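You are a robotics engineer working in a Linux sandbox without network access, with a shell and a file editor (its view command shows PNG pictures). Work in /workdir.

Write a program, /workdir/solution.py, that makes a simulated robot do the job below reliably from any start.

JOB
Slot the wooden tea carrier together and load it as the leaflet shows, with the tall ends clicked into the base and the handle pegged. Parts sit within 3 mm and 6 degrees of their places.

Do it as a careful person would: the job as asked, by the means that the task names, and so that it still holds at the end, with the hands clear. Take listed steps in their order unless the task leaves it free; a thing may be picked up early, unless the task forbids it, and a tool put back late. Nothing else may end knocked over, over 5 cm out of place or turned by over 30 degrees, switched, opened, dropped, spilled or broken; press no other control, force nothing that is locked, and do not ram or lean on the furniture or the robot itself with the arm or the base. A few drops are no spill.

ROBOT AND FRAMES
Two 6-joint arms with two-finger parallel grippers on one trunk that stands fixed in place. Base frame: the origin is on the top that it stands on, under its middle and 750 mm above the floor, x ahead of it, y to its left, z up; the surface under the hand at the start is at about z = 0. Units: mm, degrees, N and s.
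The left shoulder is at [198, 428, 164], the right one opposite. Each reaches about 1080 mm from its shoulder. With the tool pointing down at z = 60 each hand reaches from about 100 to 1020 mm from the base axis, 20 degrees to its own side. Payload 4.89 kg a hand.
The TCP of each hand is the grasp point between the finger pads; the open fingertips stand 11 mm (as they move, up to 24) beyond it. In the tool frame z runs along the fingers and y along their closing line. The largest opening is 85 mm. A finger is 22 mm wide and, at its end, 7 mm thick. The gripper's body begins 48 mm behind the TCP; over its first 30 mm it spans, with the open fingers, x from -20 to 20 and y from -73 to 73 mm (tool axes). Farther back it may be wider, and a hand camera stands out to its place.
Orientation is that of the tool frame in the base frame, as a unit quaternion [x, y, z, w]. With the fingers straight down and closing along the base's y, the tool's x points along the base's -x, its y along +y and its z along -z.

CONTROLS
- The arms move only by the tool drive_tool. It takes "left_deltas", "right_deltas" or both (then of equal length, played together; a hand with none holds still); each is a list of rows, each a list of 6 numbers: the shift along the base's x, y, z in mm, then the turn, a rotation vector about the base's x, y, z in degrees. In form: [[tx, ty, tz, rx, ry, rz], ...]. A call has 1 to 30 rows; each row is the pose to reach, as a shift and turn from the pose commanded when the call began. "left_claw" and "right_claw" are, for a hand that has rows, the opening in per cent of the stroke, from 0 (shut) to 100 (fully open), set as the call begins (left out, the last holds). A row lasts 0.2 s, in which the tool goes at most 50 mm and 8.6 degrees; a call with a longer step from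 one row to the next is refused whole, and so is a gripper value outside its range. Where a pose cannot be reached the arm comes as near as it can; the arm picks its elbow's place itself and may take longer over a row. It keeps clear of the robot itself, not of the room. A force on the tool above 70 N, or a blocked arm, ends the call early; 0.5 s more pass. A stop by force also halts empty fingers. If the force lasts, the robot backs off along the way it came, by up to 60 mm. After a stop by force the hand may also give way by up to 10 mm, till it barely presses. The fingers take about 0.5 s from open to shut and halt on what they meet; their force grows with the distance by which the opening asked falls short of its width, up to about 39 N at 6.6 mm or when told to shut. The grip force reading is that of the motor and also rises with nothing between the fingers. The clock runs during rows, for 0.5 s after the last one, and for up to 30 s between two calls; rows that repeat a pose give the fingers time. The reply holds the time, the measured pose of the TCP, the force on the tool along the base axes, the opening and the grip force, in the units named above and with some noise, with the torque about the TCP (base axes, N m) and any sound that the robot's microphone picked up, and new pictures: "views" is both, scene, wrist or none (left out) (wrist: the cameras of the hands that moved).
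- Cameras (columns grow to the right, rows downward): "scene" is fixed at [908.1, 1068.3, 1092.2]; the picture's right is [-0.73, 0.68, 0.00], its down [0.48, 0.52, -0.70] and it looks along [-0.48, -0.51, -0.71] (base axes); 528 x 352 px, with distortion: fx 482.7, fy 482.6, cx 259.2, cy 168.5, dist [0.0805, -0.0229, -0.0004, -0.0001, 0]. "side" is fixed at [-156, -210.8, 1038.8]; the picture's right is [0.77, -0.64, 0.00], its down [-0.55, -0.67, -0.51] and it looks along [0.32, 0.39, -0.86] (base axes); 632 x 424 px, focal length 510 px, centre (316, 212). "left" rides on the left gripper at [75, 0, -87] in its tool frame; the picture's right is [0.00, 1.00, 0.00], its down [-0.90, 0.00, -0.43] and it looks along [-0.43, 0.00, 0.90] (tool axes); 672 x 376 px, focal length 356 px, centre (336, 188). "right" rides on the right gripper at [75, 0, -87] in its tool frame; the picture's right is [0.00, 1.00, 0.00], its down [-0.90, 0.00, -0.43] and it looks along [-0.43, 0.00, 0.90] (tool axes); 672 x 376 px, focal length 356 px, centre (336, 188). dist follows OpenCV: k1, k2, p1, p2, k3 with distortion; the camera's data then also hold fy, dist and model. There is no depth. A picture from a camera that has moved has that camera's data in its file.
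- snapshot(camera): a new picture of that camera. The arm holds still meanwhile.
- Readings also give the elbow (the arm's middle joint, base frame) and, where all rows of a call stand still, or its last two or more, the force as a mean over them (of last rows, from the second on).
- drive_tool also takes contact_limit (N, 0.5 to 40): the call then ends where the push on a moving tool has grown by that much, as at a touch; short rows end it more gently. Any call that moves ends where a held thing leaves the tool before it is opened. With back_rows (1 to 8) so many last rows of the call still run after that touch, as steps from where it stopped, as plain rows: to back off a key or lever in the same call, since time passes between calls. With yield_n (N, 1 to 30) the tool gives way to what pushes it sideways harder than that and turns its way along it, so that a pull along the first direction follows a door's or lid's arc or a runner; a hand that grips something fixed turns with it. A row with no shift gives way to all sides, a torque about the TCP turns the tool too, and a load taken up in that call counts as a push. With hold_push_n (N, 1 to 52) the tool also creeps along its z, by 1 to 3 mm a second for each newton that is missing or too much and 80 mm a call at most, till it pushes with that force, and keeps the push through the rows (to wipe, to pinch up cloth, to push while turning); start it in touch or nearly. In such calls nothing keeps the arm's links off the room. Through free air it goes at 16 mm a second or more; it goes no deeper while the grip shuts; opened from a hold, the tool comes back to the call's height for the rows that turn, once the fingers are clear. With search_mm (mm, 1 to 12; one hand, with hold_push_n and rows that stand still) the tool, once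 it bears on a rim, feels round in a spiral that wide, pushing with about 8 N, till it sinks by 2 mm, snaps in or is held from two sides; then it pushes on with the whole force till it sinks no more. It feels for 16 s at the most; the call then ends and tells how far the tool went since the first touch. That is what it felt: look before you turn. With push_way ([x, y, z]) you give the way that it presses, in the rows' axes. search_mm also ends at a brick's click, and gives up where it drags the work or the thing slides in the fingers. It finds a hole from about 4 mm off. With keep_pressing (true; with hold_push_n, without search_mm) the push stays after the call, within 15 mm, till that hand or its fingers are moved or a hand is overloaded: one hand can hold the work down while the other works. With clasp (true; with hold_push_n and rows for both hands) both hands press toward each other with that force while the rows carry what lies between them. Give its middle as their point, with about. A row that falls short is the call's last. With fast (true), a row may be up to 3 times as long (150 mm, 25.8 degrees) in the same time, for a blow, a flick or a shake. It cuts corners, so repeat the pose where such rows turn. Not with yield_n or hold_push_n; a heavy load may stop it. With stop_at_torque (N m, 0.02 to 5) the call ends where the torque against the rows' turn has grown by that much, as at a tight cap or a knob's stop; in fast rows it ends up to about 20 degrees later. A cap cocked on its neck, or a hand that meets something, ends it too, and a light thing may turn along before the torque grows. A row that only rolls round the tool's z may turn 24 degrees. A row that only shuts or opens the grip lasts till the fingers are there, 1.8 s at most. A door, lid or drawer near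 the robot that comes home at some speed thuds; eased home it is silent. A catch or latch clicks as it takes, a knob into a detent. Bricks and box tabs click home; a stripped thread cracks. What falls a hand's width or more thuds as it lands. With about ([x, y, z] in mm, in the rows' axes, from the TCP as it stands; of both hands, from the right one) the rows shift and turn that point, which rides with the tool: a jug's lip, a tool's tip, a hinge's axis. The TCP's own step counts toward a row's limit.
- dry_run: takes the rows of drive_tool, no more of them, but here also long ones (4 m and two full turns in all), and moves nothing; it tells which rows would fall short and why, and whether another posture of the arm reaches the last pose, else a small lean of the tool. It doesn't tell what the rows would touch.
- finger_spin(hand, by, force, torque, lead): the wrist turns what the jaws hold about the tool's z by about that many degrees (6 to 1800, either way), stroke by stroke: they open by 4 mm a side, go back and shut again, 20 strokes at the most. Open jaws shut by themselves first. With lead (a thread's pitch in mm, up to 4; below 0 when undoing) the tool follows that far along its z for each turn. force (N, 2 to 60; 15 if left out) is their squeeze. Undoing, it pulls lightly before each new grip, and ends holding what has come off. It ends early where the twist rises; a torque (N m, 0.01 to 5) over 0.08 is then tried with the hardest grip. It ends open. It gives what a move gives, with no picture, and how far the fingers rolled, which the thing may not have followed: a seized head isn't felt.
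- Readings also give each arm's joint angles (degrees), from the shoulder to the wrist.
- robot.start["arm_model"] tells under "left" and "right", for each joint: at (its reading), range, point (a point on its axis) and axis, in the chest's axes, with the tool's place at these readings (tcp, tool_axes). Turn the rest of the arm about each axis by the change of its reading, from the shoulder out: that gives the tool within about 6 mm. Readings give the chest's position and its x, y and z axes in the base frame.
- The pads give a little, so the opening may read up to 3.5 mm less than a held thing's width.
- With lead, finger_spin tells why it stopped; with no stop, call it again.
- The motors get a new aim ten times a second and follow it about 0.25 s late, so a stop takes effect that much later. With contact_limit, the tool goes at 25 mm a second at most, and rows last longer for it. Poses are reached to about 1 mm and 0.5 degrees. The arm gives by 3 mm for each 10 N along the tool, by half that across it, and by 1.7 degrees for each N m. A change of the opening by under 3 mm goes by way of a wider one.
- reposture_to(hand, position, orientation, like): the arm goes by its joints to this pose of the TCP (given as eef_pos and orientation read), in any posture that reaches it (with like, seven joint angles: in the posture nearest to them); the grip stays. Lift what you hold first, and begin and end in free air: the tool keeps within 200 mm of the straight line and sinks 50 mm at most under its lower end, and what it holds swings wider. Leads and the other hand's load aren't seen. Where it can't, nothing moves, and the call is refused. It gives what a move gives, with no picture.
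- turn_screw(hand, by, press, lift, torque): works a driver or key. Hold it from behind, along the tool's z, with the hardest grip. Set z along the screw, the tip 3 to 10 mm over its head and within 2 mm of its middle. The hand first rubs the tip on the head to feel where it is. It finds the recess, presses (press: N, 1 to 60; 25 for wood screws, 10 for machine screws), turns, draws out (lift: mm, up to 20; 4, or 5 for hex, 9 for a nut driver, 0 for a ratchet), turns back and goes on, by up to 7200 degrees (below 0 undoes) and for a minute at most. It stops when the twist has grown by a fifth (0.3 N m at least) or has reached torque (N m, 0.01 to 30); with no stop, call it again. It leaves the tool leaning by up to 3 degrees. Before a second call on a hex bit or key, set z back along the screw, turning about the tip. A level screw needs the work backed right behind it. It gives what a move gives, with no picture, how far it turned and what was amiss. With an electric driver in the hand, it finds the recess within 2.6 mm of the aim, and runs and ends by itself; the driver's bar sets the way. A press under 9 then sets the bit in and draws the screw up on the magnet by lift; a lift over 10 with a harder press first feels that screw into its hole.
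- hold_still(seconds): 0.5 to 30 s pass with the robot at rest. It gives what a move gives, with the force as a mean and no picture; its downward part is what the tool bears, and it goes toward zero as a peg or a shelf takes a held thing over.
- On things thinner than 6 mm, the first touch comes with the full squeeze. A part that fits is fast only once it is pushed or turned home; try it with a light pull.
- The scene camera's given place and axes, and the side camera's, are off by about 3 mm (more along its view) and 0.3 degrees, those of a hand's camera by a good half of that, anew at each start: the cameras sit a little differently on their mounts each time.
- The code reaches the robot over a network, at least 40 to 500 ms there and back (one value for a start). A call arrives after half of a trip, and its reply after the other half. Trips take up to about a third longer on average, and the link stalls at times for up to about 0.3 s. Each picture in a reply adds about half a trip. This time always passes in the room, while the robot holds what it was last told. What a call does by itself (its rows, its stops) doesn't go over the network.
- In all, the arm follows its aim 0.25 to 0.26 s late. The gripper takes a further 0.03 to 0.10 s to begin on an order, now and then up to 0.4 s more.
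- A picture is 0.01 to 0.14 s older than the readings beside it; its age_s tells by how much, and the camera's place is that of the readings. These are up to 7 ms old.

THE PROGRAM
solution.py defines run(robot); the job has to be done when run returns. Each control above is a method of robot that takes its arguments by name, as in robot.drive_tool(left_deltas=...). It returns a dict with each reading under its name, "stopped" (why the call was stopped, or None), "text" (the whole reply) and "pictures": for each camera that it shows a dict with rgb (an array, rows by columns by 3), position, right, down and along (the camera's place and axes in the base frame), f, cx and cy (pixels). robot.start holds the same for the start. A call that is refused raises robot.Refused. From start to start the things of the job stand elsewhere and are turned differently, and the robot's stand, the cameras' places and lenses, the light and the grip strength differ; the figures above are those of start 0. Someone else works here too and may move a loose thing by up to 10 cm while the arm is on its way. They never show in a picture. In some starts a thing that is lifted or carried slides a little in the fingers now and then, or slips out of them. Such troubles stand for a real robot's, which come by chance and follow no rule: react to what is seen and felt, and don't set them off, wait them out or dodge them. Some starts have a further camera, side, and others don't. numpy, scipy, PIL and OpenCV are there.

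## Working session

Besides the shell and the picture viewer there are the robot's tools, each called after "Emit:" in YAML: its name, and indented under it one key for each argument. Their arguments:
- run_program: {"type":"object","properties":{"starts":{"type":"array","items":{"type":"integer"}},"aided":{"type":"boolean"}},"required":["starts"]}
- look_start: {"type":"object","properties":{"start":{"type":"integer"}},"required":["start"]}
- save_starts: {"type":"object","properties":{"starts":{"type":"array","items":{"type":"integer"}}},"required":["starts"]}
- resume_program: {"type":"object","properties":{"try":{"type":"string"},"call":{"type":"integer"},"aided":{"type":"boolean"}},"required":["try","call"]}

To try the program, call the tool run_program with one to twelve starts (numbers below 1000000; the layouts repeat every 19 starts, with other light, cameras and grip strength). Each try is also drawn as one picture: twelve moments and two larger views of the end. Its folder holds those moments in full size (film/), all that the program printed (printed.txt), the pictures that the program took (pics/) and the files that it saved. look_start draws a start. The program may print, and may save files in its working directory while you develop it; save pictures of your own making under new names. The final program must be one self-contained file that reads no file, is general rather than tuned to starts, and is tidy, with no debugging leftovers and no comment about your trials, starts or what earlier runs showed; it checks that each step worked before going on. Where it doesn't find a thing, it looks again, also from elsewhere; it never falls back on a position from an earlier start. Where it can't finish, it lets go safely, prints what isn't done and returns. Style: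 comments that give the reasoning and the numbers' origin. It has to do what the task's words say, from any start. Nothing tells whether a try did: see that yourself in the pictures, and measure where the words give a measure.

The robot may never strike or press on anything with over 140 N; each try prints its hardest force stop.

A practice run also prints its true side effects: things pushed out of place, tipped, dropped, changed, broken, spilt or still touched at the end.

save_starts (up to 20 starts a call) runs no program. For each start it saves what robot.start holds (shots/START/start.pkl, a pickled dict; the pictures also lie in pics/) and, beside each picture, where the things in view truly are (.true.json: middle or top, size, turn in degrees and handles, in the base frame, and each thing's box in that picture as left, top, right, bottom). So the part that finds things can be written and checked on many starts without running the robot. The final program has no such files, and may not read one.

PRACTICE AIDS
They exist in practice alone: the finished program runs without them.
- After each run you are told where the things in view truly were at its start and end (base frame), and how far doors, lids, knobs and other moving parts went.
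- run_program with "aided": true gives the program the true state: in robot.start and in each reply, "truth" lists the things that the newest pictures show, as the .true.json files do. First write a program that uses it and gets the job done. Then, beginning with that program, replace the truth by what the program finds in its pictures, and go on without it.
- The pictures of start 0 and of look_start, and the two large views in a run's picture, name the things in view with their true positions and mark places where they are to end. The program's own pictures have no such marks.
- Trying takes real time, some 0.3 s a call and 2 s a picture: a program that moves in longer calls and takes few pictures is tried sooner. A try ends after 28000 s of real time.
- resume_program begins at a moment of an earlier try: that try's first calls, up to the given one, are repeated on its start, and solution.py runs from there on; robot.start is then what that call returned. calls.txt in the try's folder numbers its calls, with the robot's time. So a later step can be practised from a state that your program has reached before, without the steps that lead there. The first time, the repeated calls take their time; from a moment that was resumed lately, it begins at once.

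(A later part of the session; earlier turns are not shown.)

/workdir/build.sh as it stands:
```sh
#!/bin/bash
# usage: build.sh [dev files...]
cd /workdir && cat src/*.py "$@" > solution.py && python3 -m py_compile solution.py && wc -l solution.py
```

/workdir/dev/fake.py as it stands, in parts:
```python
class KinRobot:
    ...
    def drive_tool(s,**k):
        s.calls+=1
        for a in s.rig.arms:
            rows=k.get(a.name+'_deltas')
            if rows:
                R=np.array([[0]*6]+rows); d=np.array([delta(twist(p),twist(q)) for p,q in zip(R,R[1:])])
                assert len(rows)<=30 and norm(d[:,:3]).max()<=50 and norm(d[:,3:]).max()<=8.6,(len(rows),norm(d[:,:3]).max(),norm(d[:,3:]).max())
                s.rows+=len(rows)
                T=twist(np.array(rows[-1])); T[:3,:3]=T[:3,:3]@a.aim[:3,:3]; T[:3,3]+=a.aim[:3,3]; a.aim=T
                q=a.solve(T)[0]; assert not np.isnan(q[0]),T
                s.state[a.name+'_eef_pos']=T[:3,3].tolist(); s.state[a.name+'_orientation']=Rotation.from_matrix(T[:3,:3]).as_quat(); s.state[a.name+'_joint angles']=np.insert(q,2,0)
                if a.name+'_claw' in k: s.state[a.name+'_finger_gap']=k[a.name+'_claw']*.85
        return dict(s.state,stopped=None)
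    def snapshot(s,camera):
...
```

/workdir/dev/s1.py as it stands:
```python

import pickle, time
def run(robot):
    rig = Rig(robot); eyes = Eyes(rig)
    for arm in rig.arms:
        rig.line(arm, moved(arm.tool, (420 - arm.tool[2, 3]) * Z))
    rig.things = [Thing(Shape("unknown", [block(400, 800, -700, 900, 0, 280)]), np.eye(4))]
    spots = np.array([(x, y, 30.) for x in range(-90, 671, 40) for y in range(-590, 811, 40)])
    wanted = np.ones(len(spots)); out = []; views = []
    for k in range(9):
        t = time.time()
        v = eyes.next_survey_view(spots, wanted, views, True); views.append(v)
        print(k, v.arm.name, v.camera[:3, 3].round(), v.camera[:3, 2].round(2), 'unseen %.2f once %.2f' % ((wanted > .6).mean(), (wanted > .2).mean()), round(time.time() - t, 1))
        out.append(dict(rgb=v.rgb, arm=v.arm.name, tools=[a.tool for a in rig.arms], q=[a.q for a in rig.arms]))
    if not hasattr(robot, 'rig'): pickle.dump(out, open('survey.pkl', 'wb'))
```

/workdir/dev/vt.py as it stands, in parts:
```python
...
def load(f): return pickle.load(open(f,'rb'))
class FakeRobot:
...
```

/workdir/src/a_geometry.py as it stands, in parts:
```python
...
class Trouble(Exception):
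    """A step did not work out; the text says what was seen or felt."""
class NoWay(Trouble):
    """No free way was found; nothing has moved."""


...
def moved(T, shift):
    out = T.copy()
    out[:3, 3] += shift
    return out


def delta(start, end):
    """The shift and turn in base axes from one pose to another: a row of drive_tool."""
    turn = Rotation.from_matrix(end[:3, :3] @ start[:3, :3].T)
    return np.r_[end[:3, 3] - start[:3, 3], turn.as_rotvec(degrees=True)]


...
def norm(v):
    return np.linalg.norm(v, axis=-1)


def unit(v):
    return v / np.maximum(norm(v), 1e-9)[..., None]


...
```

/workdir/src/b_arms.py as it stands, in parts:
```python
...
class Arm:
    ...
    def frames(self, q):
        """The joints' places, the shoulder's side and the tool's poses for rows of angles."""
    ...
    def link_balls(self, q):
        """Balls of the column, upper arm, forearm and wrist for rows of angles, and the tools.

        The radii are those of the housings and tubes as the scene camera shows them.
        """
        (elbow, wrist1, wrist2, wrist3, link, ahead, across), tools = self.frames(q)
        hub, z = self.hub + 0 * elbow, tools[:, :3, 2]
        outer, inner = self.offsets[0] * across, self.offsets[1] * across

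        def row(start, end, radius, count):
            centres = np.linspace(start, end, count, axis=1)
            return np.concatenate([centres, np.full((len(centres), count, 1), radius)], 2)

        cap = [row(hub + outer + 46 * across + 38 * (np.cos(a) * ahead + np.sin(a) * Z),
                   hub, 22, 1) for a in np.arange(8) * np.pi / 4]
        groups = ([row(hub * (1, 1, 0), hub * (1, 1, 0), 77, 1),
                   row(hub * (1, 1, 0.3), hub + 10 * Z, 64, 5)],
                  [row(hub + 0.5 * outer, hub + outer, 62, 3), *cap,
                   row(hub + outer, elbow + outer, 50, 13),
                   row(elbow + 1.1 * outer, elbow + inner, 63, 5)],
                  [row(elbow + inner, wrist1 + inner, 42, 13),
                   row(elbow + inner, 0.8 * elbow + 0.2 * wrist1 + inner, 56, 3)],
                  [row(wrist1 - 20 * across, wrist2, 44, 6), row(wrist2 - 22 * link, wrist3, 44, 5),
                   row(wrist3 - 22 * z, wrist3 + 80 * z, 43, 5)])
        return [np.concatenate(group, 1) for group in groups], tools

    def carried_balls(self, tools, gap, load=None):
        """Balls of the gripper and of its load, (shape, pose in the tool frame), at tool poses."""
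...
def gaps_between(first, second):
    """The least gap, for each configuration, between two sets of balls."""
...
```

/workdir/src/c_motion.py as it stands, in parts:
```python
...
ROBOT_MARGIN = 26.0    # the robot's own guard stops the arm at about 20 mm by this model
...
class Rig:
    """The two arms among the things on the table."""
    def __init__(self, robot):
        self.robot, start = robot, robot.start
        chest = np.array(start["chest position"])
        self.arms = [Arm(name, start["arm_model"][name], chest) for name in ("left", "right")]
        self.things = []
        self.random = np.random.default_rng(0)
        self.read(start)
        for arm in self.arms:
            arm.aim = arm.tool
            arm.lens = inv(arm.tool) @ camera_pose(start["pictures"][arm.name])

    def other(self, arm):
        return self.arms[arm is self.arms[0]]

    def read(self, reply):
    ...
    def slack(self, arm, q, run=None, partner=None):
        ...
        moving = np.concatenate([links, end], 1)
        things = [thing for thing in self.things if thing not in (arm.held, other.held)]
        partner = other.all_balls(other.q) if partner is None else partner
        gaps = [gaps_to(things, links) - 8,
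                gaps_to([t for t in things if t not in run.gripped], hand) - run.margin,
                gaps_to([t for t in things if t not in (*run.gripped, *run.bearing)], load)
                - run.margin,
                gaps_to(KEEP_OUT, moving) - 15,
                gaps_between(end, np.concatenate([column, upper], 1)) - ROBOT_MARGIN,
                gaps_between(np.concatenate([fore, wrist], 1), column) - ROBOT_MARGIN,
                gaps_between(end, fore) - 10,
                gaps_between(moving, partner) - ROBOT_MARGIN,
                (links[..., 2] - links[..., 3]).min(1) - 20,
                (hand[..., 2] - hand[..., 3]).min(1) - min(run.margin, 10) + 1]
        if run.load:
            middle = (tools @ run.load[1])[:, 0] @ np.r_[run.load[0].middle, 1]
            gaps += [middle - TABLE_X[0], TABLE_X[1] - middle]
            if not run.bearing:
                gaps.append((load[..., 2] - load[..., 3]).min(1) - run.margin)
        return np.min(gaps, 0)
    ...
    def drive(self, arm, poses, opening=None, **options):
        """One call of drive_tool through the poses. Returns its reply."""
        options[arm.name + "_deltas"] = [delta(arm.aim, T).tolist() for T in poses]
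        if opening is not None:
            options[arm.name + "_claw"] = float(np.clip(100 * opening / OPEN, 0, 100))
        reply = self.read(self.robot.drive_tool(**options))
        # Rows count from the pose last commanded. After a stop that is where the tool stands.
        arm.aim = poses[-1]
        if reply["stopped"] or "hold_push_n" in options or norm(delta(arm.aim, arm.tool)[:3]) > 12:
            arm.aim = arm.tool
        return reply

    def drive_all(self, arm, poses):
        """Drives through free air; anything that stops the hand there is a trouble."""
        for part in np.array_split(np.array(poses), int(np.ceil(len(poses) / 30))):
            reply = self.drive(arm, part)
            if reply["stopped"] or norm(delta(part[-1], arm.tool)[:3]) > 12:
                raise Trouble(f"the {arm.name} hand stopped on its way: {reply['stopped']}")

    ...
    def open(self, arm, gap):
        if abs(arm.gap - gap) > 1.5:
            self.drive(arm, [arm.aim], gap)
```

```bash
cd /workdir && cat > /tmp/t7.py <<'EOF'
exec(open('/workdir/dev/vt.py').read())
import collections
D=load('/workdir/runs/009_start4/guard.pkl'); rig=Rig(FakeRobot(4))
print(collections.Counter((d['why'][:40]) for d in D))
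names=['col','up','fore','wr','hand']
def groups(a,q):
    l,t=a.link_balls(q); return l+[a.carried_balls(t,85.)[0]]
R=collections.defaultdict(list)
for d in D:
    a=[x for x in rig.arms if x.name==d['arm']][0]; o=rig.other(a)
    if d['row'] and 'other' not in d['why']: continue
    i=(d['row'] or len(d['Q']))-1
    G=np.array([[gaps_between(x,y[0])[0] for y in groups(o,d['other'])] for x in groups(a,d['Q'][i])]); G[0,0]=999
    k=np.unravel_index(G.argmin(),G.shape)
    R[tuple(sorted((names[k[0]],names[k[1]])))].append((round(G.min()),d['row']))
for k,v in R.items(): print(k,sorted(x[0] for x in v if x[1] and x[1]>5),'early',[x[0] for x in v if x[1] and x[1]<=5],'never',[x[0] for x in v if not x[1]])
EOF
python3 /tmp/t7.py
```

```text
Counter({'the arm would meet the other arm': 126, 'every row is in reach': 89, 'joint 6 at its end (1 is at the shoulder': 5})
('hand', 'hand') [-32, -28, -20, -19, -17, -14, -4] early [] never [-1, -11, -3, -2, -10, -7, -20, -24, -22, -7, -3, -8, -8, -4, -8, -11, -10, -12, -15, -24, -22, -2, -11, -13, -4, -12, -18, 0, -8, -7, -26, -5, -7, -1, -9, 0, -17, -8, -23, -8, -1, -12, -15, -15, -10, -6, -5, -16, -24, -18, -3, -6, -12, -1, -7, -11, -3, -7, -12, -14, -6, -14, -19]
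('hand', 'wr') [-26, -20, -17, -16, -15, -15, -14, -13, -13, -12, -12, -12, -12, -12, -11, -11, -11, -11, -11, -11, -10, -10, -10, -10, -9, -9, -9, -9, -9, -9, -9, -8, -7, -7, -7, -7, -7, -6, -6, -6, -6, -6, -6, -5, -5, -5, -3, -3, -3, -2, -1, -1, 0, 1, 4, 14] early [] never [-13, 0, -26, -7, -18, -5, -2, -8, -1, -3, -1, -1, -7, -2, -7]
('wr', 'wr') [-19, -18, -14, -13, -12, -11, -11, -11, -11, -11, -11, -11, -10, -10, -9, -9, -8, -8, -8, -8, -7, -7, -7, -7, -6, -4, -4, -4, -4, -1, -1, 2, 3, 7, 10, 12, 13] early [] never [-2, -4, -1, -2, 0, -2, -4, -3, 0, -3, -4]
('col', 'hand') [5, 7] early [] never []
('hand', 'up') [-10, -3, 6, 10, 11, 14, 16, 16, 17, 20, 22, 25, 25, 26, 38] early [] never []
('up', 'wr') [-6, 9, 11, 11, 16, 17, 24, 37, 40] early [] never []
```

```bash
cd /workdir && cat >> /tmp/t7.py <<'EOF'
print()
def local(a,q,p):
    (elbow,w1,w2,w3,link,ahead,across),_=a.frames(q); u=unit(elbow[0]-a.hub); d=p-a.hub
    return np.array([d@u,d@across[0],d@np.cross(across[0],u)])
S=[]
for d in D:
    a=[x for x in rig.arms if x.name==d['arm']][0]; o=rig.other(a)
    if not d['row'] or 'other' not in d['why']: continue
    S.append((a,d['Q'][d['row']-1],o,d['other']))
S.append((rig.arms[0],np.array([-33.4,-19.6,96.1,74.9,100.9,-70.0]),rig.arms[1],np.array([68.8,3.3,73.6,77.9,92.4,68.9])))
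out=[]
for a,qa,o,qo in S:
    ga,go=groups(a,qa),groups(o,qo)
    G=np.array([[gaps_between(x,y[0])[0] for y in go] for x in ga]); k=np.unravel_index(G.argmin(),G.shape)
    if 1 not in k: continue
    if k[0]!=1: a,qa,o,qo,ga,go,k=o,qo,a,qa,go,ga,k[::-1]
    B=go[k[1]][0]; g=gaps_between(B[:,None],ga[1][0]); b=B[g.argmin()]
    out.append((round(G.min()),names[k[1]],local(a,qa,b[:3]).round(),b[3]))
for r in sorted(out,key=lambda r:r[2][0]): print(r)
EOF
python3 /tmp/t7.py | tail -27
```

```text
('up', 'wr') [-6, 9, 11, 11, 16, 17, 24, 37, 40] early [] never []

(-3, 'hand', array([-40., 210., -22.]), np.float64(8.5))
(6, 'hand', array([-39., 187., -73.]), np.float64(20.0))
(17, 'hand', array([ 44., 176., -66.]), np.float64(3.6))
(16, 'hand', array([ 57., 220.,  24.]), np.float64(8.5))
(25, 'hand', array([ 79., 216.,  10.]), np.float64(3.6))
(10, 'hand', array([ 87., 188., -60.]), np.float64(20.0))
(-10, 'hand', array([131., 194., -19.]), np.float64(20.0))
(22, 'hand', array([215., 229.,  -6.]), np.float64(20.0))
(11, 'wr', array([233., 172.,  98.]), np.float64(44.0))
(14, 'hand', array([234., 196.,  58.]), np.float64(20.0))
(25, 'hand', array([251., 221.,  -5.]), np.float64(8.5))
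(16, 'hand', array([259., 207.,  50.]), np.float64(20.0))
(11, 'hand', array([264., 208.,  37.]), np.float64(20.0))
(-6, 'wr', array([268., 207.,  51.]), np.float64(43.0))
(26, 'hand', array([297., 217.,  29.]), np.float64(8.5))
(20, 'hand', array([309., 202.,  44.]), np.float64(8.5))
(40, 'wr', array([349., 253.,  72.]), np.float64(43.0))
(37, 'wr', array([366., 278.,  33.]), np.float64(43.0))
(38, 'hand', array([370., 246.,  15.]), np.float64(8.5))
(38, 'hand', array([409., 257.,  56.]), np.float64(20.0))
(17, 'wr', array([421., 185., 118.]), np.float64(43.0))
(24, 'wr', array([431., 281., -16.]), np.float64(43.0))
(16, 'wr', array([438., 252.,  68.]), np.float64(43.0))
(11, 'wr', array([451., 265.,  18.]), np.float64(43.0))
(9, 'wr', array([483., 247.,  32.]), np.float64(44.0))
```

```bash
cd /workdir && python3 - <<'EOF'
p='src/b_arms.py'; s=open(p).read()
s=s.replace('''                   row(hub + outer, elbow + outer, 50, 13),
                   row(elbow + 1.1 * outer, elbow + inner, 63, 5)],''','''                   row(hub + outer, elbow + outer, np.linspace(50, 74, 13)[:, None], 13),
                   row(elbow + 1.1 * outer, elbow + inner, 74, 5)],''')
s=s.replace('''        The radii are those of the housings and tubes as the scene camera shows them.
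''','''        The radii are those of the housings and tubes as the scene camera shows them; toward the
        elbow they are 20 mm more, since the robot's own guard keeps that much further off there.
''')
open(p,'w').write(s)
p='src/c_motion.py'; s=open(p).read()
s=s.replace('''        self.things = []
''','''        self.things = []
        self.robot_margin = ROBOT_MARGIN
''',1)
s=s.replace("np.concatenate([column, upper], 1)) - ROBOT_MARGIN","np.concatenate([column, upper], 1)) - self.robot_margin").replace("column) - ROBOT_MARGIN","column) - self.robot_margin").replace("partner) - ROBOT_MARGIN","partner) - self.robot_margin")
s=s.replace('''            if reply["stopped"] or norm(delta(part[-1], arm.tool)[:3]) > 12:
                raise Trouble(f"the {arm.name} hand stopped on its way: {reply['stopped']}")''','''            if reply["stopped"]:
                raise Trouble(f"the {arm.name} hand was stopped on its way: {reply['stopped']}")
            if norm(delta(part[-1], arm.tool)[:3]) > 12:
                raise NoWay(f"the {arm.name} hand fell short of {part[-1][:3, 3].round()}")''')
s=s.replace('''        if reply["stopped"] or "hold_push_n" in options or norm(delta(arm.aim, arm.tool)[:3]) > 12:''','''        if reply["stopped"] or "hold_push_n" in options or "out of reach" in reply["text"]:''')
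s=s.replace('''            if norm(delta(part[-1], arm.tool)[:3]) > 12:
                raise NoWay''','''            if "out of reach" in reply["text"] and norm(delta(part[-1], arm.tool)) > 3:
                raise NoWay''')
open(p,'w').write(s)
p='src/a_geometry.py'; s=open(p).read()
s=s.replace('"""No free way was found; nothing has moved."""','"""No free way was found, or the robot would not follow it; nothing was touched."""')
open(p,'w').write(s)
p='dev/fake.py'; s=open(p).read()
s=s.replace("return dict(s.state,stopped=None)","return dict(s.state,stopped=None,text='')")
open(p,'w').write(s)
p='dev/s1.py'; s=open(p).read()
s=s.replace("        print(k,","        if hasattr(robot, 'rig'): print(k,")
open(p,'w').write(s)
EOF
./build.sh dev/s1.py
```

```text
1482 solution.py
```

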